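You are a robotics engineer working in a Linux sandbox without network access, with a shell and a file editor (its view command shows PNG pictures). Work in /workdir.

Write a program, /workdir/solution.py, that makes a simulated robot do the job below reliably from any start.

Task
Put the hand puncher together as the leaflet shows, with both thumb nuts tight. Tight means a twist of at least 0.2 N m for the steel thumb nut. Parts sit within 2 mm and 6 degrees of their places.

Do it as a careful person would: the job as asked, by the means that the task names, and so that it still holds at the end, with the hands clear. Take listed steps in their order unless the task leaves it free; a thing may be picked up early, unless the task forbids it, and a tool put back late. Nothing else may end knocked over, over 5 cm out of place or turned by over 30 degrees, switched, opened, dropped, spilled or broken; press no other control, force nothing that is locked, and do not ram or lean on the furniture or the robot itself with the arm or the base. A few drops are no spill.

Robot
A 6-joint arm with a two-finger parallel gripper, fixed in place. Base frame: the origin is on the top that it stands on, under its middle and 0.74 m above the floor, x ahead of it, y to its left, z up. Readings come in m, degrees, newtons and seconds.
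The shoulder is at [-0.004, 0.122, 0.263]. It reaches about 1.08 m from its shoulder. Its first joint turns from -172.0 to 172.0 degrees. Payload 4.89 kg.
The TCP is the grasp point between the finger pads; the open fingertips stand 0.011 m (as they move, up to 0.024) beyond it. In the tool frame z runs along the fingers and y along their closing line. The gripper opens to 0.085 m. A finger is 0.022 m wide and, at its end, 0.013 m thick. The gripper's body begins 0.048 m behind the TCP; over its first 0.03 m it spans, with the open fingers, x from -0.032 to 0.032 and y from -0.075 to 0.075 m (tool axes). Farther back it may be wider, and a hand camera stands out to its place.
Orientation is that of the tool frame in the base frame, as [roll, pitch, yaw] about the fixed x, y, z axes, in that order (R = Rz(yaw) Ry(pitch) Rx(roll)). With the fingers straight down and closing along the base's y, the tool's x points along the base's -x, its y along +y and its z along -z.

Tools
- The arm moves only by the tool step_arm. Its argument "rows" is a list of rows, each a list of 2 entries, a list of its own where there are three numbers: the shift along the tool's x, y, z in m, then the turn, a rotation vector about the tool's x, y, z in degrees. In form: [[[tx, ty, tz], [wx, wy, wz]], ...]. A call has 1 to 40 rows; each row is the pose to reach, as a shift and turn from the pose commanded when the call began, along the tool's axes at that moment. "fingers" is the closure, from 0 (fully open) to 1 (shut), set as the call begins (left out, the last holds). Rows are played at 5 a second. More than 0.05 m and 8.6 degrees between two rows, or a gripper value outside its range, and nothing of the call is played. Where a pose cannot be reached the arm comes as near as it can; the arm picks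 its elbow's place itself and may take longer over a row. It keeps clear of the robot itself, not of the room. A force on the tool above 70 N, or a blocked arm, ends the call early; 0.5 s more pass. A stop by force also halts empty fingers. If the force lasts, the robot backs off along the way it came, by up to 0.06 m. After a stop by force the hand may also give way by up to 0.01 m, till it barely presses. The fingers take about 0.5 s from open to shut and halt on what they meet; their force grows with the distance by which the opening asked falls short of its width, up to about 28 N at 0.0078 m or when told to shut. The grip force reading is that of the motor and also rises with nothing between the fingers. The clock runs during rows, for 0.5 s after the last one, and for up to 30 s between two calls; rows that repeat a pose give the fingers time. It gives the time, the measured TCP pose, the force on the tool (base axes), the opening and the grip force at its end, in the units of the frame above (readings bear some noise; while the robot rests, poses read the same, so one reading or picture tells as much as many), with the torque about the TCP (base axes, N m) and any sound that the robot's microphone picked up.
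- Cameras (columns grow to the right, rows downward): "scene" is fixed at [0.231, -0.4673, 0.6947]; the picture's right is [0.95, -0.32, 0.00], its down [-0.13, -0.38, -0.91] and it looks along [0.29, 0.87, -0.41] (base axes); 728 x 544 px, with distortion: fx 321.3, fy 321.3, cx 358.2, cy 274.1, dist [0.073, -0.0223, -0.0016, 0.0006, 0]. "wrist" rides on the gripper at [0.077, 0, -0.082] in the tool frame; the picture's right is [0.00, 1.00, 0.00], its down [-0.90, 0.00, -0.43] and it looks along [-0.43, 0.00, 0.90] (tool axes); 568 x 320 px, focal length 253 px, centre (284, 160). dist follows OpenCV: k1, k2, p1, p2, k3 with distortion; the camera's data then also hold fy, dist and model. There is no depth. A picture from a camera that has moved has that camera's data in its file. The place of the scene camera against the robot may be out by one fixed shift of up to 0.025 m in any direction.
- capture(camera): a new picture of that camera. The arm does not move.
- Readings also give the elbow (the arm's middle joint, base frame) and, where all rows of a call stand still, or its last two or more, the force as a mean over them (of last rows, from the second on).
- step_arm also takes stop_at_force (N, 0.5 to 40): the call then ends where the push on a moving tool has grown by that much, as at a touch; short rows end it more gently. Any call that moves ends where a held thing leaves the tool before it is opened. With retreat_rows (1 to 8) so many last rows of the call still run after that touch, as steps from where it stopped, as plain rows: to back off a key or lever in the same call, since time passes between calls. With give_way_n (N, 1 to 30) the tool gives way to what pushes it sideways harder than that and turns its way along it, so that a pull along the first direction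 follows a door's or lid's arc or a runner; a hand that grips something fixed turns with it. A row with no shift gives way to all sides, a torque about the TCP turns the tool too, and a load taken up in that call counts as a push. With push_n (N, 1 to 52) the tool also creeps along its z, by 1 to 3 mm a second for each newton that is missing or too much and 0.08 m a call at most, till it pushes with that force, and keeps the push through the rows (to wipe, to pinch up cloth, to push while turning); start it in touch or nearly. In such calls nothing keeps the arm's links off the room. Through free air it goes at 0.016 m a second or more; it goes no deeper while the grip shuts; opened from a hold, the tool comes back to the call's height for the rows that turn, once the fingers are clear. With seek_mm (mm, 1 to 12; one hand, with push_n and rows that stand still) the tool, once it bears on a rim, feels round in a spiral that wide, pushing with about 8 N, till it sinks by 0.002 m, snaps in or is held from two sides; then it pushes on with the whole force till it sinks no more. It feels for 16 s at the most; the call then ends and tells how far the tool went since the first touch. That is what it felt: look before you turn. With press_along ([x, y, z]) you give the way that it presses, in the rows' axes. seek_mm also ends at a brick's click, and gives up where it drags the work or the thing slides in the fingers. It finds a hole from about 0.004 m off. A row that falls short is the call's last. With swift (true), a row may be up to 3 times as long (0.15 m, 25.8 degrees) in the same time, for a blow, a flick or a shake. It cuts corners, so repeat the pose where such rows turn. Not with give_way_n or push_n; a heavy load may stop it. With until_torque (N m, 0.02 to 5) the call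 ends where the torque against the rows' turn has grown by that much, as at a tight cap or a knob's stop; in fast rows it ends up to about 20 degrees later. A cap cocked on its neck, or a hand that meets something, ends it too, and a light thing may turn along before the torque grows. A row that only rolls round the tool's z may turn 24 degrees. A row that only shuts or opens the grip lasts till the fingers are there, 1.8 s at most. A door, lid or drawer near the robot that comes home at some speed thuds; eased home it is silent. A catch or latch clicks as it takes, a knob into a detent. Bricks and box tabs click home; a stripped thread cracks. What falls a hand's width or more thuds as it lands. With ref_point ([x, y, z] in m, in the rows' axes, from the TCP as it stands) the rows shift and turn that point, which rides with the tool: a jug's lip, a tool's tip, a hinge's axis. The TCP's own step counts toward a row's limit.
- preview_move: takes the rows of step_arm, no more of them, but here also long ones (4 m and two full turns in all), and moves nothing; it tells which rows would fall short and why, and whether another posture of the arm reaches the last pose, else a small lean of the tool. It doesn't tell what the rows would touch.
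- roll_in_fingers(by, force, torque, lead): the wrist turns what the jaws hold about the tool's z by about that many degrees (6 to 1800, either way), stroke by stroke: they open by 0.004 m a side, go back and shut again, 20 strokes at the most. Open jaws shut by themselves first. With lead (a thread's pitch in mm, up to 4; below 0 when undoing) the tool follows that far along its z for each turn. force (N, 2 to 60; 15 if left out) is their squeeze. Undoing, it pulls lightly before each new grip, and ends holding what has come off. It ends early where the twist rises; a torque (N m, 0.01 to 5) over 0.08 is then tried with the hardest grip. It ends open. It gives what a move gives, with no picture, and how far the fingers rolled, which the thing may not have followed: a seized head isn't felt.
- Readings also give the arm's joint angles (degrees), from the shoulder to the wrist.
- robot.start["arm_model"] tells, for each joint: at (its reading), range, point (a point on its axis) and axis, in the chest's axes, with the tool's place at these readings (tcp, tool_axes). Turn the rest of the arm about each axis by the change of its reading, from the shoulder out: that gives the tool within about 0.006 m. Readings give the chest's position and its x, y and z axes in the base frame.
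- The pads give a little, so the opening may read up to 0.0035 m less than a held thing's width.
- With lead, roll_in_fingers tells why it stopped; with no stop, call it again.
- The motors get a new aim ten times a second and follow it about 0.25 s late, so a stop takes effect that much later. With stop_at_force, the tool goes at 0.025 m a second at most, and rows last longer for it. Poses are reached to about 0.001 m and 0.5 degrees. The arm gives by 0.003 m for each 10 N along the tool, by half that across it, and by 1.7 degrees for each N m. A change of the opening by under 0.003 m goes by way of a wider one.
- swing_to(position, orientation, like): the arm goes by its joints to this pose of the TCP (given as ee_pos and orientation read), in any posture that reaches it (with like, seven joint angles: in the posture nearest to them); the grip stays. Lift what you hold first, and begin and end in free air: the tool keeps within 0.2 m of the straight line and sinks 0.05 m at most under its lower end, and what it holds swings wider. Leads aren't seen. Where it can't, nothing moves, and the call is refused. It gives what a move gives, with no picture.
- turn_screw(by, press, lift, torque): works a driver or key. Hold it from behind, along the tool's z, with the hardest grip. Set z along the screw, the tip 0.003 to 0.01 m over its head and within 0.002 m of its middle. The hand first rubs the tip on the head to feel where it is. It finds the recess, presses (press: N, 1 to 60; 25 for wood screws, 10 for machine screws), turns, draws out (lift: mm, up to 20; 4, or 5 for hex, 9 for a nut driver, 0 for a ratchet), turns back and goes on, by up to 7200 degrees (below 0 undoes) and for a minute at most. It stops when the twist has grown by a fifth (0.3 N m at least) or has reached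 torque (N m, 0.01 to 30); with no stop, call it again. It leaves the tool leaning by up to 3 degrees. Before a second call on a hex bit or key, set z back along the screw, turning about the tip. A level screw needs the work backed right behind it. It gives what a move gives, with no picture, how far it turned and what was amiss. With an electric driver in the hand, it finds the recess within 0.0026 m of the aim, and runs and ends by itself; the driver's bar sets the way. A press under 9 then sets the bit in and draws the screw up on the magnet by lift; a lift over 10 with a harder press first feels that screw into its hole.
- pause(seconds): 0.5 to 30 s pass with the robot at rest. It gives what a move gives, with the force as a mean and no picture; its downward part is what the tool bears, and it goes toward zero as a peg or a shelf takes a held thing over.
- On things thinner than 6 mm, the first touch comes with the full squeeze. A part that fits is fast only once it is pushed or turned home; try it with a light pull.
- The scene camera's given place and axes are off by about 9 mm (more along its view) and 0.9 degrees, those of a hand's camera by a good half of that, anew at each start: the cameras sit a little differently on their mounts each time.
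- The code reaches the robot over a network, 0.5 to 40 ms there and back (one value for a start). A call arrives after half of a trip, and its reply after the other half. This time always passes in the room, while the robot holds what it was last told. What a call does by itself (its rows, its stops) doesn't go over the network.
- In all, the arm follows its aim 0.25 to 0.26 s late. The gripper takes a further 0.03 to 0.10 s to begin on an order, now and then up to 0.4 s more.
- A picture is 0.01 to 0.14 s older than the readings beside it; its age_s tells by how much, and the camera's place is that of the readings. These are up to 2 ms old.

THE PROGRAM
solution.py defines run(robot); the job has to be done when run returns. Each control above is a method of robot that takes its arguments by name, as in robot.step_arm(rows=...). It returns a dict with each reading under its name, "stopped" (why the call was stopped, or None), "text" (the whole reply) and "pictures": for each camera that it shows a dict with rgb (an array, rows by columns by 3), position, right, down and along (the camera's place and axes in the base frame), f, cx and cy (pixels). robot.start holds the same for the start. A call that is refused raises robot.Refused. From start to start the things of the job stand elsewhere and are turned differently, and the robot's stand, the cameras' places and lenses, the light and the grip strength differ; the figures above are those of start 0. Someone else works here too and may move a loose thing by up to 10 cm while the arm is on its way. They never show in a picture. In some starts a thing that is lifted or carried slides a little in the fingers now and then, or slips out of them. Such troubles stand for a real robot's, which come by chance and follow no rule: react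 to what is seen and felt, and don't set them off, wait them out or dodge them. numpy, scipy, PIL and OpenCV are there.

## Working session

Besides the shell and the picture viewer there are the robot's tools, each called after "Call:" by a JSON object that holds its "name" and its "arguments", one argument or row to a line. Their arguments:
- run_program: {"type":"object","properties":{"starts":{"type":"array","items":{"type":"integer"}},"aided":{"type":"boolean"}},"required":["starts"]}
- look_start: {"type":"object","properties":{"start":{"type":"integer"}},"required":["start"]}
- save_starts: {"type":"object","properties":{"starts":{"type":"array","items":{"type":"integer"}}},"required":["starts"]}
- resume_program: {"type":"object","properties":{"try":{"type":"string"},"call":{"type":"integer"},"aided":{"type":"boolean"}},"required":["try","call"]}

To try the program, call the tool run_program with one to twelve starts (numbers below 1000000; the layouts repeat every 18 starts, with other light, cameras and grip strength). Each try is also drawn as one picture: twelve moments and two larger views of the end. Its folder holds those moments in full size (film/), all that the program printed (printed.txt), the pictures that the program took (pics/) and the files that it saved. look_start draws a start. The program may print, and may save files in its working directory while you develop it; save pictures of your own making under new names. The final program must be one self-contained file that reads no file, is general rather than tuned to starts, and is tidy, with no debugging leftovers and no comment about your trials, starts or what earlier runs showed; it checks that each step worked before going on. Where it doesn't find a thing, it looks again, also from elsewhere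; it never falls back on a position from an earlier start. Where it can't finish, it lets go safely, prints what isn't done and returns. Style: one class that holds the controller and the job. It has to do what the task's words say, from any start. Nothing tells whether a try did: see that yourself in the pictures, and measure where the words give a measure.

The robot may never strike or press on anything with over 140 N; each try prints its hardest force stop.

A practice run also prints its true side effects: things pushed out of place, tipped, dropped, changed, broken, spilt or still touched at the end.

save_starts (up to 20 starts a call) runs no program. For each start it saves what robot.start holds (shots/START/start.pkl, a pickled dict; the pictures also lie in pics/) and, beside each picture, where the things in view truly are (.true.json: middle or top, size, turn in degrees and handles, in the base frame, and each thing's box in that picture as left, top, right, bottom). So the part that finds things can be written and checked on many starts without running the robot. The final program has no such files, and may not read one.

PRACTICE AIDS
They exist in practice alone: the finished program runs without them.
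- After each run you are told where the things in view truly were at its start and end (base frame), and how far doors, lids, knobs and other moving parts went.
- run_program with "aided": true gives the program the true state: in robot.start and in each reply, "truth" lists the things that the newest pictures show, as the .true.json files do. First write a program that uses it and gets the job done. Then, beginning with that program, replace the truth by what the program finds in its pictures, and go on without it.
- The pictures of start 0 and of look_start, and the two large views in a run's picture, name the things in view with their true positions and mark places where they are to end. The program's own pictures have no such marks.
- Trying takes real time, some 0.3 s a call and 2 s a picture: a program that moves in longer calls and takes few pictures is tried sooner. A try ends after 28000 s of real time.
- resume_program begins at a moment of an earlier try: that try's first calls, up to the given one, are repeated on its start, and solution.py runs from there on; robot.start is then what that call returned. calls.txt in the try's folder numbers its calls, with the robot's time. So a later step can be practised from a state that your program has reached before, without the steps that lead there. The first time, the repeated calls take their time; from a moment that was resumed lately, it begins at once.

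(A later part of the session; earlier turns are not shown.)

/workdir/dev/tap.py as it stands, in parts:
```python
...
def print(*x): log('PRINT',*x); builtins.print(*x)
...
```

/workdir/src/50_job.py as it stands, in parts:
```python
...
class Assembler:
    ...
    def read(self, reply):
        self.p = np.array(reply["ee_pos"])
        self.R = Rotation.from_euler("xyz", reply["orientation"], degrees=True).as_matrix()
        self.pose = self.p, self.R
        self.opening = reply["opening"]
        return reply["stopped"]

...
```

```bash
cd /workdir; cat src/30_vision.py; ls runs | tail -30; cat runs/053*start216*/printed.txt; cat runs/053*start217*/printed.txt
```

```text
# ---------------------------------------------------------------- pictures

def edge_tensor(image):
    gx, gy = (np.atleast_3d(cv2.Scharr(image, cv2.CV_32F, *order, scale=1 / 32)) for order in ((1, 0), (0, 1)))
    return np.dstack([(gx * gx).sum(2), (gx * gy).sum(2), (gy * gy).sum(2)])


def prepare(shot, opening, tool_p, tool_R):
    """A wrist picture with its edges, the camera's data and the state of the hand."""
    logs = np.log(cv2.GaussianBlur(shot["rgb"].astype(np.float32), (0, 0), 0.6) + 20)
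    axes = Rotation.from_matrix(np.column_stack([shot["right"], shot["down"], shot["along"]])).as_matrix()
    return Record(rgb=shot["rgb"], tensor=edge_tensor(logs), given_p=np.array(shot["position"], float), given_R=axes,
                  f=shot["f"], middle=np.array([shot["cx"], shot["cy"]]) - 0.5,
                  opening=opening, tool_p=tool_p, tool_R=tool_R)


def mount(view, error, margin=4):
    """Corrects the camera's place by its mounting error (shift, turn) and masks the fingers."""
    view.p = view.given_p + view.given_R @ error[:3]
    view.R = view.given_R @ Rotation.from_rotvec(error[3:]).as_matrix()
    if margin:
        taken = np.zeros(view.rgb.shape[:2], np.uint8)
        for box in finger_boxes(view.opening):
            box[4] = max(box[4], -0.072)
            corners = project(view, box_corners(box) @ view.tool_R.T + view.tool_p)
            cv2.fillConvexPoly(taken, cv2.convexHull(np.int32(np.round(corners))), 1)
        view.free = 1 - cv2.dilate(taken, np.ones((2 * margin + 1,) * 2, np.uint8))
        view.free[:2] = view.free[-2:] = view.free[:, :2] = view.free[:, -2:] = 0


def project(view, points):
    local = (points - view.p) @ view.R
    return local[..., :2] / np.maximum(local[..., 2:], 1e-3) * view.f + view.middle


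def sample(image, pixels, how=cv2.INTER_LINEAR):
    pixels = np.asarray(pixels, np.float32)
    count = pixels.size // 2
    rows = np.zeros((count // 256 + 1, 256, 2), np.float32)
    rows.reshape(-1, 2)[:count] = pixels.reshape(-1, 2).clip(-1e4, 1e4)
    values = cv2.remap(image, rows, None, how).reshape(-1, *image.shape[2:])
    return values[:count].reshape(pixels.shape[:-1] + image.shape[2:])


def in_sight(view, points, things=()):
    """Which points show in a view, neither behind the fingers nor behind the things."""
    free = sample(view.free, project(view, points), cv2.INTER_NEAREST) > 0
    return free & ~hidden(points, view.p, things)


def seen_edges(view, thing, others):
    """The visible edge points of a thing with their pixels and the edges' normals in the picture."""
    points, tangents = edges(thing, view.p)
    keep = in_sight(view, points, [thing]) & ~hidden(points, view.p, others, -0.5 * MM)
    points, tangents = points[keep], tangents[keep]
    pixels = project(view, points)
    way = unit(project(view, points + 1e-4 * tangents) - pixels)
    return points, pixels, np.column_stack([-way[:, 1], way[:, 0]])


def contrast(view, pixels, normals, how=cv2.INTER_LINEAR):
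    """The colour gradient along the normals, less the one across them."""
    J = sample(view.tensor, pixels, how)
    nx, ny = normals[..., 0], normals[..., 1]
    through = J[..., 0] * nx * nx + 2 * J[..., 1] * nx * ny + J[..., 2] * ny * ny
    return np.sqrt(np.maximum(3 * through - 2 * (J[..., 0] + J[..., 2]), 0))


def strength(contrasts):
    return contrasts ** 2 / (contrasts ** 2 + 0.04 ** 2)


def match_edges(view, thing, others, reach):
    """For each visible edge point: the picture's edge nearby, as an offset in pixels with a weight,
    and the pixels by which the point moves across the edge for each metre in space."""
    points, pixels, normals = seen_edges(view, thing, others)
    steps = spread(-2 * reach - 1, 2 * reach + 1, 0.5)
    profile = contrast(view, pixels[:, None] + normals[:, None] * steps[:, None], normals[:, None], cv2.INTER_CUBIC)
    before, here, after = profile[:, :-2], profile[:, 1:-1], profile[:, 2:]
    peaks = (here > before) & (here >= after)
    worth = peaks * np.sqrt(here) * strength(here) * np.exp(-0.5 * (steps[1:-1] / reach) ** 2)
    best = np.arange(len(points)), worth.argmax(1)
    before, here, after = before[best], here[best], after[best]
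    shift = np.clip(0.5 * (after - before) / np.maximum(2 * here - before - after, 1e-9), -0.5, 0.5)
    offsets = steps[1:-1][best[1]] + shift * (steps[1] - steps[0])
    local = (points - view.p) @ view.R
    rates = np.column_stack([normals, -(normals * local[:, :2]).sum(1) / local[:, 2]]) * view.f / local[:, 2:]
    weights = (worth[best] > 0) * strength(here) / (1 + (2 * offsets / reach) ** 2)
    return points, offsets, weights, rates @ view.R.T


def moved(thing, shift, spin):
    return centred(thing.kind, Rotation.from_rotvec(spin).as_matrix() @ thing.R, centre(thing) + shift)


def stiffness(shift, spin, axes=np.eye(3)):
    """Weights that tie a fit to its first guess, from the doubts (mm, degrees) along the given axes."""
    out = np.zeros((6, 6))
    out[:3, :3] = axes @ np.diag((np.ones(3) * shift * MM) ** -2.0) @ axes.T
    out[3:, 3:] = axes @ np.diag(np.radians(np.ones(3) * spin) ** -2.0) @ axes.T
    return out


RESTING = stiffness([20, 20, 0.03], [0.03, 0.03, 20])
LOOSE = stiffness(6, 10)


def departure(thing, guess):
    return np.r_[centre(thing) - centre(guess), np.radians(turn_vector(thing.R @ guess.R.T))]


def fit(thing, views, others, ties, reaches=(4, 3, 2, 1.5, 1.2, 1, 1), riders=()):
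    """Moves a model, and any that ride on it, until their edges lie on those in the pictures."""
    guess = thing
    for reach in reaches:
        normal, pull = ties.copy(), -ties @ departure(thing, guess)
        group = members(thing, riders)
        for view, member in product(views, group):
            points, offsets, weights, rates = match_edges(view, member, others + without(group, member), reach)
            jacobian = np.hstack([rates, np.cross(points - centre(thing), rates)])
            normal += jacobian.T * weights @ jacobian
            pull += jacobian.T * weights @ offsets
        step = np.linalg.solve(normal, pull)
        thing = moved(thing, step[:3], step[3:])
    return thing


def support(group, views, others, unseen=0.0):
    """From 0 to 1: the share of the things' visible edges that the pictures show; near `unseen` if few are visible."""
    shown, count = 10 * unseen, 10
    for view, member in product(views, group):
        _, pixels, normals = seen_edges(view, member, others + without(group, member))
        near = pixels[:, None] + normals[:, None] * np.array([[-0.5], [0], [0.5]])
        shown += strength(contrast(view, near, normals[:, None]).max(1)).sum()
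        count += len(pixels)
    return shown / count


def calibrate(base, views, error, reaches):
    """Fits the base and the camera's mounting error together, to views from all round."""
    guess, ties = base, block_diag(RESTING, stiffness([4, 4, 10], 1))
    for reach in reaches:
        normal, pull = ties.copy(), -ties @ np.r_[departure(base, guess), error]
        for view in views:
            mount(view, error, margin=0)
            points, offsets, weights, rates = match_edges(view, base, [], reach)
            jacobian = np.hstack([rates, np.cross(points - centre(base), rates),
                                  -rates @ view.R, -np.cross(points - view.p, rates) @ view.R])
            normal += jacobian.T * weights @ jacobian
            pull += jacobian.T * weights @ offsets
        step = np.linalg.solve(normal, pull)
        base, error = moved(base, step[:3], step[3:6]), error + step[6:]
    return base, error
050_start180
050_start181
051_start178
051_start179
051_start180
051_start181
052_start200
052_start201
052_start202
052_start203
052_start204
052_start205
052_start206
052_start207
052_start208
052_start209
052_start210
052_start211
053_start212
053_start213
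053_start214
053_start215
053_start216
053_start217
053_start218
053_start219
053_start220
053_start221
053_start222
053_start223
Setback: the strip is no longer in the fingers.
Setback: the spring is no longer in the fingers.
Setback: the spring is not where it was.
Setback: the pin is no longer in the fingers.
Setback: the pin is no longer in the fingers.
Setback: the pin is not where it was.
Setback: no loose pin was found.
Setback: the pin is not where it was.
Setback: the pin is not where it was.
Setback: the pin is not where it was.
Setback: the pin is not where it was.
Setback: no loose pin was found.
Setback: no loose pin was found.
Not done: fit a pin.
Setback: the strip is no longer in the fingers.
Setback: the strip is not where it was.
Setback: the strip is not where it was.
Setback: the pin is not where it was.
Setback: the strip cannot be grasped as it lies.
Setback: the strip is not where it was.
Setback: the fingers did not close on the strip.
Not done: fit a strip, fit a bar, fit a nut, fit a nut, fit a spring, fit a spring, fit a pin, fit a pin, tighten a nut, tighten a nut.
```

```bash
cd /workdir; ls runs/053_start216 runs/053_start216/film; nproc; sed -n 680,700p runs/053_start216/calls.txt | cut -c1-260; cat dev/pics.py; ls dev
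```

```text
runs/053_start216:
calls.txt
film
film.png
pics
printed.txt
solution.py

runs/053_start216/film:
00_0s.png
01_44s.png
02_159s.png
03_234s.png
04_365s.png
05_534s.png
06_1008s.png
07_1409s.png
08_1737s.png
09_2036s.png
10_2510s.png
11_2922s.png
2
680 1645.6 s step_arm
681 1647.1 s step_arm
682 1650.0 s step_arm
683 1650.0 s capture
684 1651.1 s step_arm
685 1651.1 s capture
686 1658.9 s step_arm
687 1659.8 s step_arm
688 1659.8 s capture
689 1661.5 s step_arm
690 1666.7 s step_arm
691 1667.9 s step_arm
692 1669.0 s step_arm
693 1671.1 s step_arm
694 1672.4 s step_arm
695 1676.9 s step_arm
696 1676.9 s capture
697 1679.8 s step_arm
698 1679.8 s capture
699 1682.4 s step_arm
700 1682.4 s capture
import sys,glob,cv2,numpy as np
def pics(run):
    caps=[int(l.split()[0]) for l in open(f'/workdir/runs/{run}/calls.txt') if 'capture' in l]
    fs=sorted((f for f in glob.glob(f'/workdir/runs/{run}/pics/*_wrist.png') if not f.endswith('/000_wrist.png')),key=lambda f:int(f.split('/')[-1].split('_')[0]))
    return dict(zip(caps,fs))
if __name__=='__main__':
    ims=[]
    for a in sys.argv[1:]:
        run,ns=a.split(':'); P=pics(run)
        for n in ns.split(','):
            k=min(P,key=lambda k:abs(k-int(n))); im=cv2.imread(P[k]); cv2.putText(im,'%s #%d'%(run[-3:],k),(4,16),0,.5,(0,255,255),1); ims.append(im)
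    while len(ims)%2: ims.append(ims[0]*0)
    cv2.imwrite('/workdir/dev/a.png',np.vstack([np.hstack(ims[i:i+2]) for i in range(0,len(ims),2)]))
a.png
all.py
b.png
base.py
blob144.py
build.sh
c.png
c_028_start108.png
c_029_start120.png
c_029_start121.png
c_031_start135.png
cal.pkl
cal17.npy
drop.py
ed.py
exp1.py
found0.pkl
found1.pkl
found10.pkl
found11.pkl
found14.pkl
found16.pkl
found2.pkl
found3.pkl
found4.pkl
found5.pkl
found7.pkl
found9.pkl
g.pkl
kin.py
lab.py
lab10.py
lab2.py
lab3.py
lab4.py
lab5.py
lab6.py
lab7.py
lab8.py
lab9.py
lay.py
leaf0.png
leaf1.png
lib.py
meas.py
nr.pkl
o1.txt
o2.txt
pics.py
sc0.png
sc1.png
sc2.png
sol_028.py
sol_035.py
sol_052.py
src_028
src_034
st0.pkl
st1.pkl
st10.pkl
st11.pkl
st14.pkl
st16.pkl
st2.pkl
st3.pkl
st4.pkl
st5.pkl
st7.pkl
st9.pkl
sum.py
t1.py
t10.py
t11.py
t11a.py
t12.py
t13.py
t14.py
t14b.py
t15.py
t16.py
t17.py
t18.py
t19.py
t2.py
t20.py
t21.py
t22.py
t23.py
t24.py
t25.py
t26.py
t27.py
t28.py
t29.py
t3.py
t30.py
t31.py
t32.py
t33.py
t34.py
t35.py
t36.py
t37.py
t38.py
t39.py
t4.py
t40.py
t41.py
t42.py
t43.py
t44.py
t45.py
t46.py
t47.py
t48.py
t49.py
t5.py
t50.py
t51.py
t52.py
t53.py
t54.py
t55.py
t56.py
t57.py
t58.py
t59.py
t6.py
t60.py
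t61.py
t62.py
t63.py
t64.py
t65.py
t66.py
t67.py
t68.py
t7.py
t70.py
t71.py
t8.py
t9.py
tap.py
trace.py
util.py
v1.py
v10.py
v11.py
v2.py
v3.py
v4.py
v5.py
v6.py
v7.py
v8.py
v9.py
```

```bash
cd /workdir; ls runs/053_start217; ls runs/053_start217/pics | grep png | tr '\n' ' '
```

```text
calls.txt
film
film.png
pics
printed.txt
solution.py
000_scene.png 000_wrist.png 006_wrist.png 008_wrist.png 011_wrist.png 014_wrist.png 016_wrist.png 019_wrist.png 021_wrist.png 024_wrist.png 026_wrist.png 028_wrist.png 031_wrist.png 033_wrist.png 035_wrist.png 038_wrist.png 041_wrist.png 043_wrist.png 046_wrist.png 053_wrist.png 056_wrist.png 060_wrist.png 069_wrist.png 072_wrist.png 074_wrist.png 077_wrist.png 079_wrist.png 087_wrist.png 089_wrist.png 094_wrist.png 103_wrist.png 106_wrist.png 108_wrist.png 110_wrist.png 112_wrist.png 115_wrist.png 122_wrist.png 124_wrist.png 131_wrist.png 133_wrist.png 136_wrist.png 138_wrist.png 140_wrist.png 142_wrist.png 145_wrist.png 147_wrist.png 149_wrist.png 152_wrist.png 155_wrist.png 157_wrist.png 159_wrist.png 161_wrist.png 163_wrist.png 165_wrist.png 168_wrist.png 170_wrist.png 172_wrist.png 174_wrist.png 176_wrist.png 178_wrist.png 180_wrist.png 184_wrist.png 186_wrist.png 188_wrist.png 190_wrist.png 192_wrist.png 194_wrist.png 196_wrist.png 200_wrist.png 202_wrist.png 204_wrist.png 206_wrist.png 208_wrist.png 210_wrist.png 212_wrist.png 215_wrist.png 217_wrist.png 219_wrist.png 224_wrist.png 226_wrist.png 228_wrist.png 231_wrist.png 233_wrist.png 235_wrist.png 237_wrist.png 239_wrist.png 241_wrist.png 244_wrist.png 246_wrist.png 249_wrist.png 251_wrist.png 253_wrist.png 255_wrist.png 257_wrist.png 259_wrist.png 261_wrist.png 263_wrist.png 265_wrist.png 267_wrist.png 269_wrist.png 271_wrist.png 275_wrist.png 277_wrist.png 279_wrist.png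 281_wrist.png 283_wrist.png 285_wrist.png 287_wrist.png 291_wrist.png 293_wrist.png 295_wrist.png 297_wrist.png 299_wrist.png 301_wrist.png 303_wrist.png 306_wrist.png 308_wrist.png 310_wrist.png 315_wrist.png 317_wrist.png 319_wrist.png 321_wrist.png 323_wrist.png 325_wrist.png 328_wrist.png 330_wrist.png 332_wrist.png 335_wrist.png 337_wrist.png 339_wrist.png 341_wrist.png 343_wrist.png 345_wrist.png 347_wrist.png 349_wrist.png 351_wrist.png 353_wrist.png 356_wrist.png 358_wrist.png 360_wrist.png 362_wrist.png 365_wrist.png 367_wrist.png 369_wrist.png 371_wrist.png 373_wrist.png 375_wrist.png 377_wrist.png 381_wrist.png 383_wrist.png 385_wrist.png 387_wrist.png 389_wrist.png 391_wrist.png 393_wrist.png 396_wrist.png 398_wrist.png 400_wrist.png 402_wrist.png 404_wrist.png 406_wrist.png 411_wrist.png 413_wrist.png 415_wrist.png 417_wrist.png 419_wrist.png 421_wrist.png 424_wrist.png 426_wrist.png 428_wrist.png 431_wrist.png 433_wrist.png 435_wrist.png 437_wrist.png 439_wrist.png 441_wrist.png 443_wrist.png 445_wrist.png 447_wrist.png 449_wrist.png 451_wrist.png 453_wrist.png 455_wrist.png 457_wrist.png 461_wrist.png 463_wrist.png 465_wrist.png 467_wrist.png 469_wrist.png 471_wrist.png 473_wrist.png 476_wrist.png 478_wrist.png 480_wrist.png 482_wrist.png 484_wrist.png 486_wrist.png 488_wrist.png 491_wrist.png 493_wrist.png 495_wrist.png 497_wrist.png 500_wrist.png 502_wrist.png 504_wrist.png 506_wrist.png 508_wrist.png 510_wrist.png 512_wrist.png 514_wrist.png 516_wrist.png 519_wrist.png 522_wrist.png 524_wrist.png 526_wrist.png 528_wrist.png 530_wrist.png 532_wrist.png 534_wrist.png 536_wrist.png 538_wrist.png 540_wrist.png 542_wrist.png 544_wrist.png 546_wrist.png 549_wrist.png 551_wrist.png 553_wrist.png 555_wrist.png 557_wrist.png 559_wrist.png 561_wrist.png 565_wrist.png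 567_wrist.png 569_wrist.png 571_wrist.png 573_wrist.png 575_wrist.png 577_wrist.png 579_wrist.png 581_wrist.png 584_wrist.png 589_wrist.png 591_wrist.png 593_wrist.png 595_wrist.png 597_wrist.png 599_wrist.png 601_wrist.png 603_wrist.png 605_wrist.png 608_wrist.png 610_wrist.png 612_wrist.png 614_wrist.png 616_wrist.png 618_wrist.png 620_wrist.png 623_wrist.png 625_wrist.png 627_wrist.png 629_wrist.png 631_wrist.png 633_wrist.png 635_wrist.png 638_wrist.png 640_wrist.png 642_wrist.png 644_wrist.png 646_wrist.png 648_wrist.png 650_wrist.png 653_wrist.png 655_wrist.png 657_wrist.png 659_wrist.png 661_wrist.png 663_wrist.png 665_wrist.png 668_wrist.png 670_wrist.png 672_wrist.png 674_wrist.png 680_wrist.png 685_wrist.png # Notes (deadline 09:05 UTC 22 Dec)
```

```bash
cd /workdir; python3 dev/pics.py 053_start217:120,122,124,140,150,160,170,180 ; cp dev/a.png dev/b.png; python3 dev/pics.py 053_start216:640,660,675,683,685,688,696,700; sed -n 115,135p runs/053_start217/calls.txt; cat dev/build.sh dev/tap.py
```

```text
115 238.6 s step_arm
116 238.6 s capture
117 240.8 s step_arm
118 240.8 s capture
119 244.1 s step_arm
120 244.1 s capture
121 246.0 s step_arm
122 246.0 s capture
123 248.5 s step_arm
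124 248.6 s capture
125 254.3 s step_arm
126 255.4 s step_arm
127 255.5 s capture
128 257.4 s step_arm
129 257.5 s capture
130 259.4 s step_arm
131 259.4 s capture
132 261.4 s step_arm
133 261.4 s capture
134 263.5 s step_arm
135 263.5 s capture
#!/bin/sh
cd /workdir
if [ "$1" = dev ]; then cat src/*.py dev/tap.py $2 > solution.py; else cat src/*.py > solution.py; fi
python3 -m py_compile solution.py && wc -l solution.py


# ================================================================ development wrapper
import pickle, time, traceback, builtins
np.set_printoptions(precision=2, suppress=True, linewidth=200)
NAMES={'hand punch base':'base','stop strip':'strip','guide bar':'bar','punch die':'die','rubber spring':'spring','punch pin':'pin','steel thumb nut':'nut','punch parts board':'board','leaflet':'leaflet'}
LOG=open('log.txt','w')
class Tap:
    def __init__(s,r): s.r=r; s.start=r.start; s.Refused=r.Refused; s.n=0; s.state=r.start; s.truth=[]; s.T=[]
    def __getattr__(s,name):
        def f(**kw):
            o=getattr(s.r,name)(**kw); s.n+=1
            if name=='capture':
                pickle.dump(dict(o,state={k:v for k,v in s.state.items() if k!='pictures'}),open('v%03d.pkl'%s.n,'wb'))
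                s.truth=[t for t in o.get('truth',[]) if t['name'] in NAMES]
                s.T=[t for t in s.T if not any(u['name']==t['name'] and norm(np.array(u['centre'])-t['centre'])<.015 for u in s.truth)]+s.truth
            elif 'ee_pos' in o:
                s.state=o
                if name!='step_arm' or 'push_n' in kw or (o['stopped'] and 'stop_at_force' not in kw):
                    log('   ',name,'seek' if 'push_n' in kw else '',str(o['stopped'])[:70],o.get('fingers rolled',''),np.array(o['ft_force']))
                snd=[l[:90] for l in o['text'].split('\n') if l.strip() and not l.startswith(('time_s','ee_pos','orient','ft_force','wrist_t','opening','grip_f','joint','elbow','chest','stopped','fingers rolled','mean','ft_','truth','the twist','strokes','the tool went','stops so far'))]
                if snd: log('    SOUND',snd)
            return o
        return f
def log(*x): builtins.print('#%d %.0fs'%(TAP.n,TAP.state['time_s']),*x,file=LOG,flush=True)
def print(*x): log('PRINT',*x); builtins.print(*x)
def versus(t,fresh=False):
    if t is None: return 'None'
    c=[u for u in (TAP.truth if fresh else TAP.T) if NAMES[u['name']]==t.kind]; s='%s%s t%.0f'%(t.kind,' %.2f'%t.score if hasattr(t,'score') else '',tilt(t))
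    if not c: return s+' at %s'%(centre(t)*1000)
    u=min(c,key=lambda u:norm(np.array(u['centre'])-centre(t))); d=(centre(t)-u['centre'])*1000
    return '%s%s/%d d[%.1f %.1f %.1f]%s'%('!!' if norm(d)>5 or abs(tilt(t)-u['tilt'])>6 else '',s,u['tilt'],*d,'' if t.shape.round else ' y%.1f'%wrap(heading(t.R[:,0])-u['yaw']))
def hook(name,after):
    old=getattr(Assembler,name)
    def new(self,*a,**k):
        t=time.process_time(); r=old(self,*a,**k)
        try: log(name,after(self,r,*a,**k),'cpu%.0f'%(time.process_time()-t))
        except Exception: log(name,traceback.format_exc())
        return r
    setattr(Assembler,name,new)
_support=support; LAST=[]
def support(g,v,o,**k):
    r=_support(g,v,o,**k); LAST[:]=[r,g]; return r
def snapshot(s,name):
    pickle.dump({k:([Record(**{a:b for a,b in vars(t).items() if a not in('views','shape','first_seen','terms')}) for t in v] if isinstance(v,list) else v) for k,v in vars(s).items() if k not in('robot','held','failed_grasps') and (k!='table' or name=='state')},open('%s%03d.pkl'%(name,TAP.n),'wb')); return ''
hook('overview',lambda s,r:', '.join(versus(t) for t in [s.base]+s.scenery[:2]))
hook('calibrate_camera',lambda s,r,v:'%s %s %s'%(s.mount_error[:3]*1000,np.degrees(s.mount_error[3:]),versus(s.base)))
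hook('survey',lambda s,r,*a:snapshot(s,'state')+', '.join(versus(t) for t in s.scenery[:2]+s.loose))
hook('inspect',lambda s,r,p:snapshot(s,'state')+versus(p)+' r%.2f'%norm(p.p))
hook('strays',lambda s,r,p,v,l:'%d views '%len(v)+' '.join('STRAY '+versus(t,True) for t in r))
hook('choose_grasp',lambda s,r,*a:r[0] and 'direct %s lean %.0f slant %.0f open %.0f cost %.2f'%(r[1],angle(r[0].R[:,2],-UP),angle(r[0].R[:,2],-r[0].part.R[:,2]),r[0].opening*1000,r[0].cost))
hook('pick',lambda s,r,p,g:'support %.2f open %.1f'%(LAST[0],s.opening*1000))
hook('see_held',lambda s,r,v:'%s %s model: %s open %.1f'%(departure(r,s.held)[:3]*1000,np.degrees(departure(r,s.held)[3:]),versus(carried(s.held,*s.pose),True),s.opening*1000))
hook('locate_base',lambda s,r,*a:'support %.2f %s'%(LAST[0],versus(s.base)))
hook('seated',lambda s,r,sl,v:'%s | support %.2f colour %.2f %s off %s'%(r and 'ok',LAST[0],colour_shares(LAST[1][0],clues(sl.kind,v,None,[]))[0],versus(LAST[1][0]),(LAST[1][0].p-s.in_place(sl).p)*1000))
hook('lower_into',lambda s,r,sl,e:'%s %s'%(r,(s.p-e[0])*1000))
hook('set_down',lambda s,r:'at %s tilt %.0f low %.1f'%(r.p*1000,tilt(r),skin(r)[:,2].min()*1000))
_feel=Assembler.feel
def feel(self,target,force,step):
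    r=_feel(self,target,force,step)
    if force==6 and r>.0025: log('    blocked %.1f'%(r*1000),TAP.state['stopped'] and TAP.state['stopped'][:60],np.array(TAP.state['ft_force']))
    return r
Assembler.feel=feel
def run(robot):
    global TAP
    TAP=Tap(robot)
    try: Assembler(TAP).run()
    except Exception: log(traceback.format_exc()); raise
_route=route
def route(start,end,opening,things,held,table):
    r=_route(start,end,opening,things,held,table)
    if held: log('    route',r and ' '.join('%.0f'%(1000*skin(carried(held,*q))[:,2].min()) for q in r[::3]))
    return r
```

View /workdir/dev/b.png

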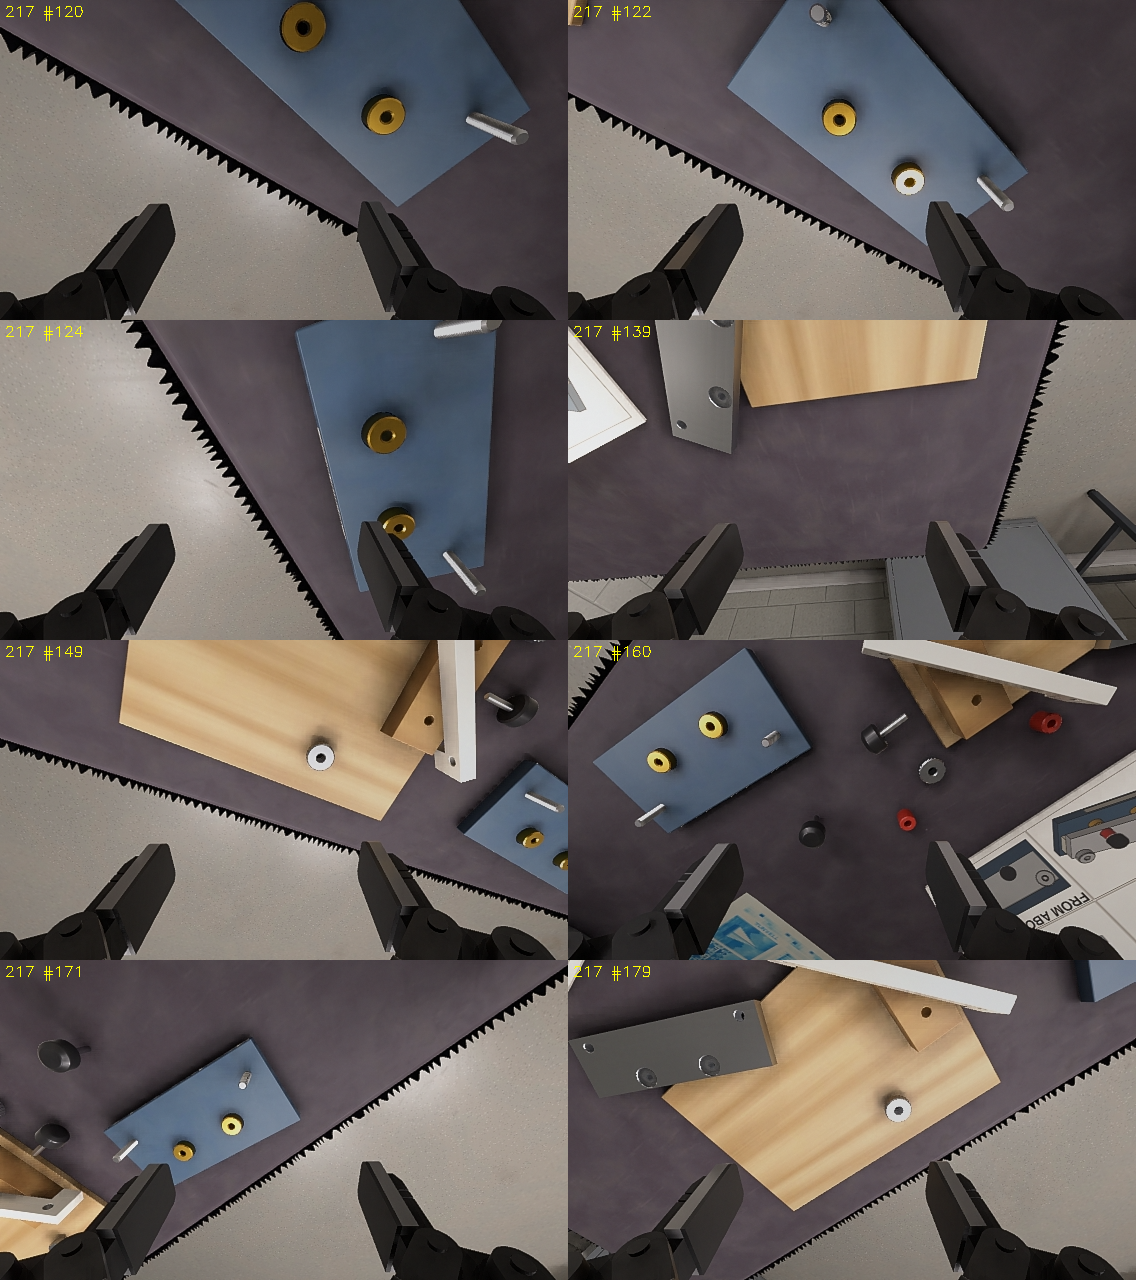

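View /workdir/dev/a.png

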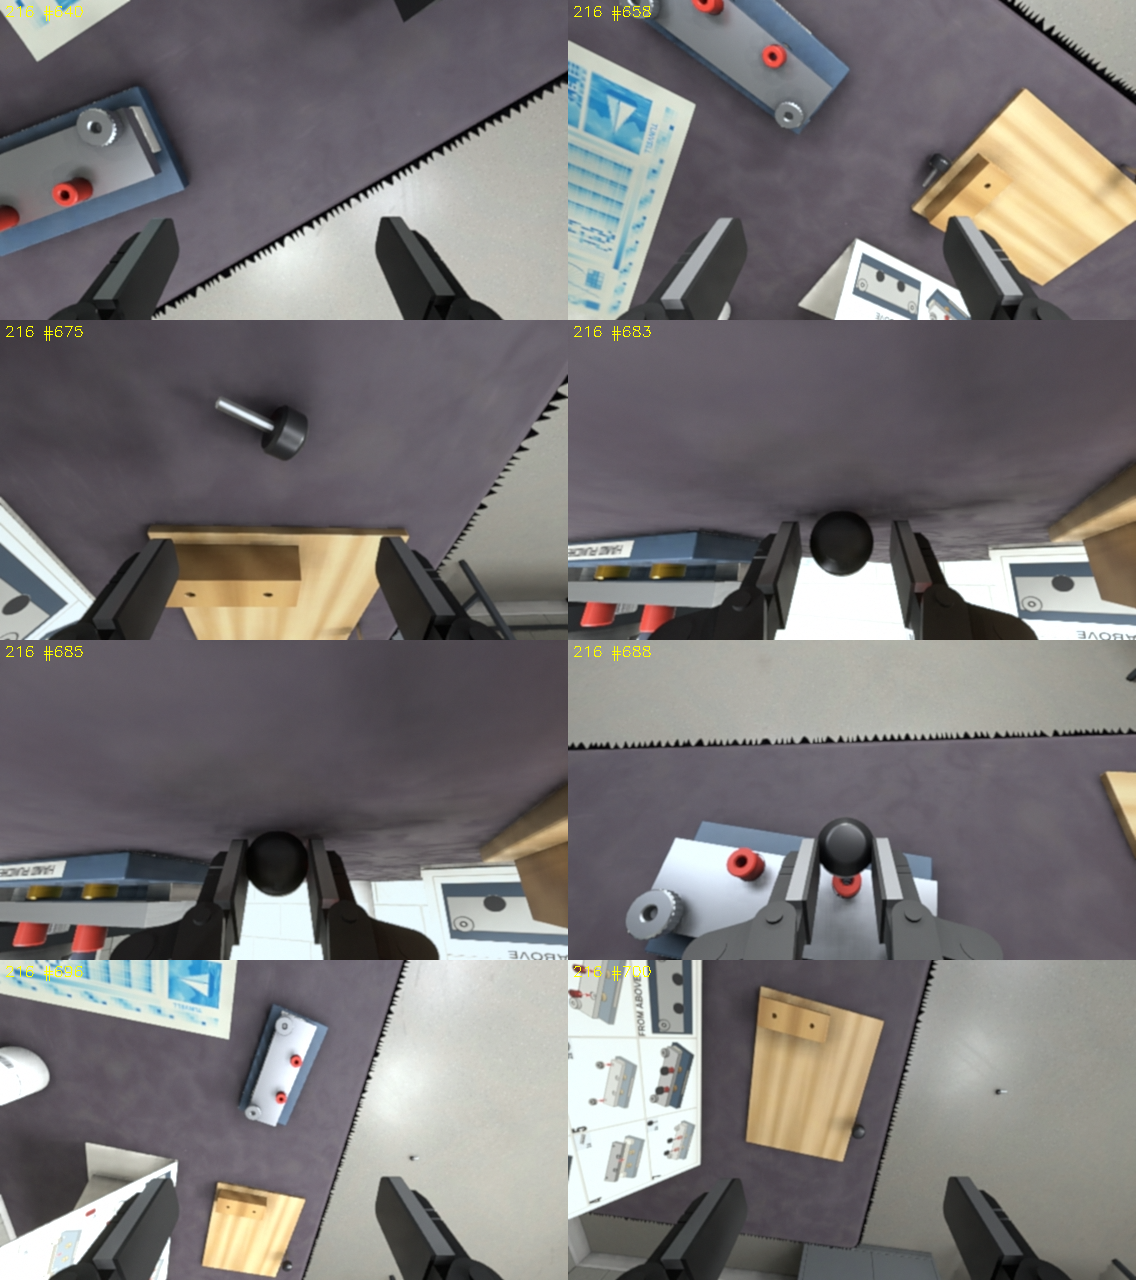

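```bash
cd /workdir; python3 - <<'E'
import glob,re
rows=[]
for f in sorted(glob.glob('runs/0[2-5]*_start*/log.txt')):
    L=open(f).read().split('\n')
    for i,l in enumerate(L):
        m=re.search(r'choose_grasp direct (\w+) lean (\d+) slant (\d+)',l)
        if not m: continue
        prev=[x for x in L[max(0,i-8):i] if ' inspect ' in x]
        if not prev or 'pin' not in prev[0] and 'pin' not in prev[-1]: continue
        if m.group(1)!='True': continue
        out=[]
        for x in L[i+1:i+30]:
            if 'lower_into' in x or 'PRINT' in x or 'set_down' in x or 'seek' in x or 'see_held' in x:
                out.append(re.sub(r'^#\d+ \d+s +','',x)[:62] if 'see_held' not in x else 'SH'+re.search(r'\] (\[.*?\])',x).group(1))
            if 'PRINT' in x or 'set_down' in x or 'seated' in x: break
        rows.append((int(m.group(3)),f[5:17],out))
print(len(rows),sum(r[0]>25 for r in rows))
for r in rows:
    if r[0]>25: print(r)
E
```

```text
224 21
(30, '020_start70/', ['SH[-0.03  1.28  0.02]', 'SH[-0.15  0.66  0.09]', 'step_arm seek stopped in row 2: it sank and bears again, or is', 'lower_into True [ 3.51 -0.26  0.11] cpu0'])
(51, '020_start73/', ['SH[-0.03 -3.53  0.03]', 'SH[-0.07  2.15  0.09]', 'lower_into True [ 0.52  0.14 -0.25] cpu0'])
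(54, '024_start86/', ['SH[0.03 0.97 0.03]', 'PRINT Setback: the pin is no longer in the fingers.'])
(54, '024_start86/', ['SH[-0.04 -0.23 -0.05]', 'SH[-0.    0.17 -0.  ]', 'lower_into True [-0.18 -0.19 -0.52] cpu0'])
(54, '024_start87/', ['SH[-0.    0.95 -0.  ]', 'SH[-0.03  1.68 -0.04]', 'step_arm seek stopped in row 2: it sank and bears again, or is', 'lower_into True [ 0.79 -0.35  0.57] cpu0'])
(48, '024_start91/', ['SH[-0.13 -0.92  0.14]', 'SH[-0.02 -0.44  0.02]', 'step_arm seek stopped in row 2: it sank and bears again, or is', 'lower_into True [0.54 0.12 0.35] cpu0'])
(48, '025_start96/', ['SH[-0.03  2.16 -0.03]', 'SH[-0.04  3.02 -0.04]', 'step_arm seek stopped in row 2: it sank and bears again, or is', 'lower_into True [-0.69 -0.44 -0.45] cpu0'])
(54, '027_start100', ['SH[-0.05 -3.85  0.06]', 'SH[-0.02 -2.27  0.03]', 'step_arm seek None  [2.4 0.9 7.7]', 'step_arm seek None  [1.8 0.4 5.8]', 'lower_into True [0.48 0.27 3.65] cpu0'])
(33, '027_start101', ['SH[-0.05  1.52  0.03]', 'SH[-0.05 -0.54  0.03]', 'step_arm seek stopped in row 2: it sank and bears again, or is', 'lower_into True [ 1.49 -0.43  0.94] cpu0'])
(54, '027_start103', ['SH[0.09 3.6  0.11]', 'SH[0.09 2.85 0.12]', 'step_arm seek None  [-9.9  1.   7.1]', 'lower_into True [ 2.15  0.2  -0.39] cpu0'])
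(54, '027_start103', ['SH[-0.04  0.25  0.06]', 'SH[-0.03 -0.11  0.05]', 'step_arm seek stopped in row 2: it sank and bears again, or is', 'lower_into True [-1.01  1.01 -0.63] cpu0'])
(51, '027_start98/', ['SH[ 0.05 -0.46 -0.06]', 'SH[ 0.01  1.65 -0.02]', 'step_arm seek stopped in row 2: it sank and bears again, or is', 'step_arm seek stopped in row 2: it sank and bears again, or is', 'step_arm seek stopped in row 2: it sank and bears again, or is', 'lower_into True [-3.37 -2.97  1.6 ] cpu0'])
(33, '027_start99/', ['SH[-0.06 -2.61  0.04]', 'SH[-0.13 -1.27  0.08]', 'step_arm seek stopped in row 2: it sank and bears again, or is', 'lower_into True [ 0.71 -0.49  0.1 ] cpu0'])
(54, '028_start109', ['SH[-0.02 -4.66  0.02]', 'SH[-0.02 -4.19  0.02]', 'step_arm seek stopped in row 2: it sank and bears again, or is', 'lower_into True [ 1.13 -0.12 -0.12] cpu0'])
(54, '028_start114', ['SH[0.05 2.13 0.06]', 'SH[-0.11  2.83 -0.14]', 'step_arm seek stopped in row 2: it sank and bears again, or is', 'lower_into True [1.95 1.15 0.45] cpu0'])
(54, '029_start127', ['SH[-0.05 -2.69  0.07]', 'SH[-0.05 -0.66  0.07]', 'lower_into True [ 0.94 -0.04 -0.17] cpu0'])
(39, '034_start143', ['SH[-0.04 -0.73  0.03]', 'SH[ 0.02  0.09 -0.01]', 'step_arm seek stopped in row 2: it sank and bears again, or is', 'lower_into True [-0.7  -0.28  0.38] cpu0'])
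(54, '034_start145', ['SH[ 0.   -5.54 -0.01]', 'SH[-0.03 -8.67  0.03]', 'lower_into True [ 0.09 -0.52  0.2 ] cpu0'])
(39, '039_start164', ['SH[ 0.02 -1.27 -0.02]', 'SH[ 0.    0.74 -0.  ]', 'step_arm seek None  [ 4.6 -4.4  6.9]', 'lower_into True [-1.42  0.15  0.11] cpu0'])
(51, '044_start167', ['SH[0.02 2.61 0.02]', 'SH[-0.05  0.81 -0.05]', 'lower_into True [ 0.11 -0.03 -0.11] cpu0'])
(54, '047_start181', ['SH[ 0.04  2.24 -0.06]', 'SH[ 0.03  1.81 -0.04]', 'step_arm seek stopped in row 2: it sank and bears again, or is', 'lower_into True [0.4  3.29 0.82] cpu0'])
```

```bash
cd /workdir; grep -h "Setback" runs/0[2-5]*_start*/printed.txt | sort | uniq -c | sort -rn | head -30; ls runs | grep -c '^0[2-5]'; cat runs/053_start216/pics/$(ls runs/053_start216/pics | grep json | sed -n 5p)
```

```text
     36 Setback: lab drop.
     31 Setback: the nut is no longer in the fingers.
     26 Setback: the die is no longer in the fingers.
     24 Setback: the nut is not where it was.
     16 Setback: the pin is not where it was.
     15 Setback: the strip is no longer in the fingers.
     14 Setback: no loose pin was found.
     12 Setback: there is no clear way for the arm.
     12 Setback: the die is not between the fingers.
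     10 Setback: the die does not sit in its place.
     10 Setback: the arm fell short of its aim.
      9 Setback: the pin is no longer in the fingers.
      7 Setback: the strip cannot be grasped as it lies.
      7 Setback: the bar is no longer in the fingers.
      7 Setback: no loose die was found.
      6 Setback: the spring cannot be grasped as it lies.
      6 Setback: the pin cannot be grasped as it lies.
      6 Setback: the nut is not between the fingers.
      6 Setback: the die cannot be grasped as it lies.
      5 Setback: the strip is not where it was.
      5 Setback: the strip is not between the fingers.
      5 Setback: the spring is no longer in the fingers.
      5 Setback: the leaflet is nowhere to be seen.
      5 Setback: the die is not where it was.
      5 Setback: no loose nut was found.
      3 Setback: the spring is not between the fingers.
      3 Setback: a nut did not come tight.
      2 Setback: the spring is not where it was.
      2 Setback: the pin is not between the fingers.
      2 Setback: the nut is not between the jaws.
184
{"position": [0.7311, 0.1376, 0.4806], "right": [-0.194, 0.981, 0.0025], "down": [0.8868, 0.1743, 0.4279], "along": [0.4193, 0.0853, -0.9039], "f": 252.8, "cx": 284.0, "cy": 160.0, "age_s": 0.025}
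```

```bash
cd /workdir; grep -l "AttributeError" runs/*/log.txt runs/*/printed.txt 2>/dev/null; grep -n -A2 "wrong_way_up(found" dev/sol_028.py dev/sol_035.py solution.py; grep -n "\.score" src/50_job.py; grep -h "inspect.* nut" runs/0[2-5]*/log.txt | grep -E "t1[0-9][0-9]|/1[0-9][0-9]" | head -30; python3 -m pyflakes solution.py 2>&1 | head -3; cat dev/ed.py; cat dev/lib.py | head -40
```

```text
runs/026_start84/log.txt
runs/026_start84/printed.txt
dev/sol_028.py:1411:        if part.kind == "nut" and wrong_way_up(found, views):
dev/sol_028.py-1412-            found = flipped(found)
dev/sol_028.py-1413-        found.views = views
--
dev/sol_035.py:1519:        if part.kind == "nut" and wrong_way_up(found, views):
dev/sol_035.py-1520-            found = flipped(found)
dev/sol_035.py-1521-        found.views = views
--
solution.py:1543:        if part.kind == "nut" and wrong_way_up(found, views):
solution.py-1544-            found = flipped(found)
solution.py-1545-        part.R, part.p, part.score, part.views = found.R, found.p, found.score, views
188:        if bases and max(scores) > CONVINCING or found and found.score > 0.3:
198:            if not thing or thing.score < 0.3:
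242:                if part and part.score > CONVINCING:
247:            if sum(part.score > CERTAIN for part in self.loose) == len(self.to_fit()):
258:        if not found or found.score < CONVINCING:
262:        part.R, part.p, part.score, part.views = found.R, found.p, found.score, views
#328 801s inspect nut t180/180 d[-0.0 -0.2 -0.7] r0.78 cpu1
#345 841s inspect nut t180/180 d[1.2 0.3 -0.7] r0.65 cpu2
#283 722s inspect nut t180/180 d[-0.1 -0.3 -0.7] r0.86 cpu1
#363 734s inspect nut 0.69 t180/180 d[1.0 -0.9 -0.7] r0.57 cpu2
#592 1334s inspect nut 0.71 t180/180 d[-0.9 0.1 -0.7] r0.51 cpu1
#607 1373s inspect nut t180/180 d[-0.1 0.9 -0.7] r0.58 cpu1
#670 1506s inspect nut 0.76 t180/180 d[-0.9 0.2 -0.7] r0.65 cpu1
#377 894s inspect nut 0.79 t180/180 d[0.6 0.5 -0.6] r0.78 cpu2
#223 494s inspect nut t180/180 d[-0.5 -0.3 -0.7] r0.63 cpu1
#246 644s inspect nut t180/180 d[-0.4 0.1 -0.7] r0.84 cpu1
#267 534s inspect nut t180/180 d[-0.2 0.6 -0.7] r0.61 cpu1
#271 540s inspect nut t180/180 d[0.5 1.2 -0.7] r0.61 cpu1
#275 549s inspect nut t180/180 d[0.4 0.7 -0.7] r0.61 cpu1
#279 556s inspect nut 0.75 t180/180 d[-0.0 -0.1 -0.7] r0.61 cpu1
#283 565s inspect nut t180/180 d[0.0 0.4 -0.7] r0.61 cpu1
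#287 571s inspect nut 0.78 t180/180 d[-0.2 -0.3 -0.7] r0.61 cpu1
#291 579s inspect nut t180/180 d[1.1 0.0 -0.7] r0.61 cpu1
#295 585s inspect nut t180/180 d[1.2 0.5 -0.7] r0.61 cpu1
#299 593s inspect nut t180/180 d[1.2 0.0 -0.7] r0.61 cpu1
#303 600s inspect nut 0.75 t180/180 d[-0.2 0.2 -0.7] r0.61 cpu1
#307 609s inspect nut t180/180 d[0.3 0.5 -0.7] r0.61 cpu1
#311 615s inspect nut t180/180 d[0.4 0.9 -0.7] r0.61 cpu1
#315 623s inspect nut t180/180 d[0.5 -0.1 -0.7] r0.61 cpu1
#319 628s inspect nut t180/180 d[1.3 1.2 -0.7] r0.61 cpu1
#323 636s inspect nut t180/180 d[1.3 0.4 -0.7] r0.61 cpu1
#327 642s inspect nut t180/180 d[0.7 2.0 -0.7] r0.61 cpu1
#352 685s inspect nut 0.77 t180/180 d[1.3 0.1 -0.7] r0.71 cpu2
#114 221s inspect nut 0.76 t180/180 d[-0.0 -0.7 -0.6] r0.63 cpu1
#318 630s inspect nut 0.76 t180/180 d[-0.1 -0.2 -0.7] r0.63 cpu1
#322 636s inspect nut t180/180 d[0.7 0.3 -0.7] r0.63 cpu1
python3.13: No module named pyflakes
def sub(f,a,b,n=1):
    f='/workdir/src/'+{'G':'10_geometry','A':'20_arm','V':'30_vision','F':'35_finding','P':'40_planning','J':'50_job'}.get(f,f)+'.py' if len(f)==1 else f
    s=open(f).read(); assert s.count(a)>=1,(f,a); open(f,'w').write(s.replace(a,b,n))
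import glob,pickle,sys,os
sys.path.insert(0,'/workdir/dev')
from util import *
exec(compile(''.join(open(f).read() for f in sorted(glob.glob('/workdir/src/*.py'))),'/workdir/dev/all.py','exec'))
open('/workdir/dev/all.py','w').write(''.join(open(f).read() for f in sorted(glob.glob('/workdir/src/*.py'))))
from util import grid as tile
exec('def grid(*axes):\n    return np.stack(np.meshgrid(*axes, indexing="ij"), -1).reshape(-1, len(axes))')
np.set_printoptions(precision=3, suppress=True, linewidth=170)
STARTS=[0,1,2,3,4,5,7,9,10,11,14,16]
NAMES={'hand punch base':'base','stop strip':'strip','guide bar':'bar','punch die':'die','rubber spring':'spring','punch pin':'pin','steel thumb nut':'nut','punch parts board':'board','leaflet':'leaflet'}
def dataset(s,run='007'):
    V={};T={}
    for f in sorted(glob.glob(f'/workdir/runs/{run}_start{s}/*.pkl')):
        n=os.path.basename(f)[:-4]; o=pickle.load(open(f,'rb'))
        for t in o.get('truth',[]):
            if t['name'] in NAMES: T[(t['name'],tuple(np.round(t['centre'],2)))]=t
        if 'wrist' in o['pictures']:
            st=o['state']; v=prepare(o['pictures']['wrist'],st['opening'],np.array(st['ee_pos']),Rotation.from_euler('xyz',st['orientation'],degrees=True).as_matrix()); v.name=n; mount(v,np.zeros(6),12); V[n]=v
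    B=[]
    for t in T.values():
        k=NAMES[t['name']]
        if k in SHAPES: b=centred(k,turn(UP,t['yaw']),np.array(t['centre'])); b.tilt=t['tilt']; b.t=t; B.append(b)
    return V,B
def draw(v,things,s=2,around=None,size=(120,120),mask=False,occl=True):
    im=cv2.resize(np.ascontiguousarray(v.rgb[:,:,::-1]),None,fx=s,fy=s,interpolation=cv2.INTER_CUBIC)
    if mask:
        c,_=cv2.findContours(cv2.resize(v.free,None,fx=s,fy=s,interpolation=0),cv2.RETR_LIST,cv2.CHAIN_APPROX_NONE); cv2.drawContours(im,c,-1,(255,255,0),1)
    for t in things:
        for a in seen_edges(v,t,[o for o in things if o is not t] if occl else [])[1]: cv2.circle(im,tuple((((a+.5)*s-.5)*16).astype(int)),14,(0,255,0),-1,cv2.LINE_AA,4)
    if around is not None:
        u=(project(v,around)+.5)*s; im=cv2.getRectSubPix(im,(int(size[0]*s),int(size[1]*s)),(float(round(u[0]))+.5,float(round(u[1]))+.5))
    return im
class Fake:
    Refused=KeyError
    start=dict(ee_pos=[.6,0,.15],orientation=[180,0,180],opening=.085,stopped=None)
def restore(path):
    a=Assembler(Fake()); d=pickle.load(open(path,'rb')); vars(a).update(d)
    a.board=[t for t in a.scenery if t.kind=='board'][0]
    for t in a.loose+a.scenery+a.slots+[a.base]: t.shape=SHAPES[t.kind]
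    return a
```

```bash
cd /workdir; mkdir -p dev/src_052; cp src/*.py dev/src_052/; diff dev/sol_035.py solution.py | grep '^>' | cut -c3- | grep -v '^$' | wc -l; diff dev/sol_035.py solution.py | grep -E '^> +def |^> def '; cat dev/drop.py; cat dev/lab10.py; grep -l "t180/180" runs/*/log.txt
```

```text
86
> def slanted(die, views, others):
> def presence(part, views, others):
>     def strays(self, part, views, limit):
>     def size_up(self, part):
>     def lay_out(self, part):
>     def gather(self):
>     def rake_in(self, part):
>     def start_thread(self):
>         def spin(degrees, **options):

_travel=Assembler.travel; DROPPED=set(); RNG=[]
def travel(self,pose):
    if not RNG: RNG.append(np.random.default_rng(int(abs(self.robot.start['pictures']['wrist']['rgb'].astype(int).sum()))))
    key=self.held and (self.held.kind,len(self.fitted()))
    if key and key not in DROPPED:
        DROPPED.add(key)
        legs=route(self.pose,pose,self.opening,self.things(),self.held)
        if legs and RNG[0].random()<.75:
            poses=legs
            k=min(len(poses)-3,int(RNG[0].uniform(5,28)))
            self.play(poses[:k]); kind,self.held=self.held.kind,None
            log('DROP',kind,self.p,'from base',relative(body('die',np.eye(3),self.p),self.base.p,self.base.R).p*1000)
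            self.play(poses[k:k+3],fingers=float(max(0,1-(self.opening+.008)/FULL_OPENING)))
            raise Setback('lab drop')
    _travel(self,pose)
Assembler.travel=travel

_li=Assembler.lower_into
TILT=iter([24,0,-24])
def lower_into(self,slot,end):
    r=_li(self,slot,end)
    if r and slot.kind=='die':
        t=next(TILT,0)
        c=centre(carried(self.held,*self.pose)); Q=turn(self.R[:,1],t)
        self.play([shifted(self.pose,.009*UP)]*2)
        c=c+.009*UP
        pose=(c+Q@(self.p-c),Q@self.R)
        self.play(between(self.pose,pose,.003)+[pose])
        self.feel(self.p-.009*UP,5,.001)
    return r
Assembler.lower_into=lower_into
_seated=Assembler.seated
def seated(self,slot,views):
    r=_seated(self,slot,views); log('DIES',[(u['centre'],u['tilt']) for u in TAP.truth if u['name']=='punch die']); return r
Assembler.seated=seated
hook('lay_out',lambda s,r,p:'%s %s'%(r,[(u['centre'],u['tilt']) for u in TAP.truth if u['name']=='punch die']))
def assemble(self):
    for slot in self.slots[:2]:
        if not slot.filled: self.install(slot)
Assembler.assemble=assemble
MOST_STALLS=4
runs/009_start18/log.txt
runs/017_start56/log.txt
runs/017_start57/log.txt
runs/020_start70/log.txt
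runs/020_start75/log.txt
runs/024_start87/log.txt
runs/024_start94/log.txt
runs/025_start96/log.txt
runs/027_start100/log.txt
runs/027_start101/log.txt
runs/027_start103/log.txt
runs/027_start98/log.txt
runs/027_start99/log.txt
runs/028_start104/log.txt
runs/028_start114/log.txt
runs/031_start131/log.txt
runs/031_start132/log.txt
runs/032_start12/log.txt
runs/032_start2/log.txt
runs/032_start3/log.txt
runs/032_start4/log.txt
runs/032_start8/log.txt
runs/032_start9/log.txt
runs/034_start143/log.txt
runs/044_start174/log.txt
```

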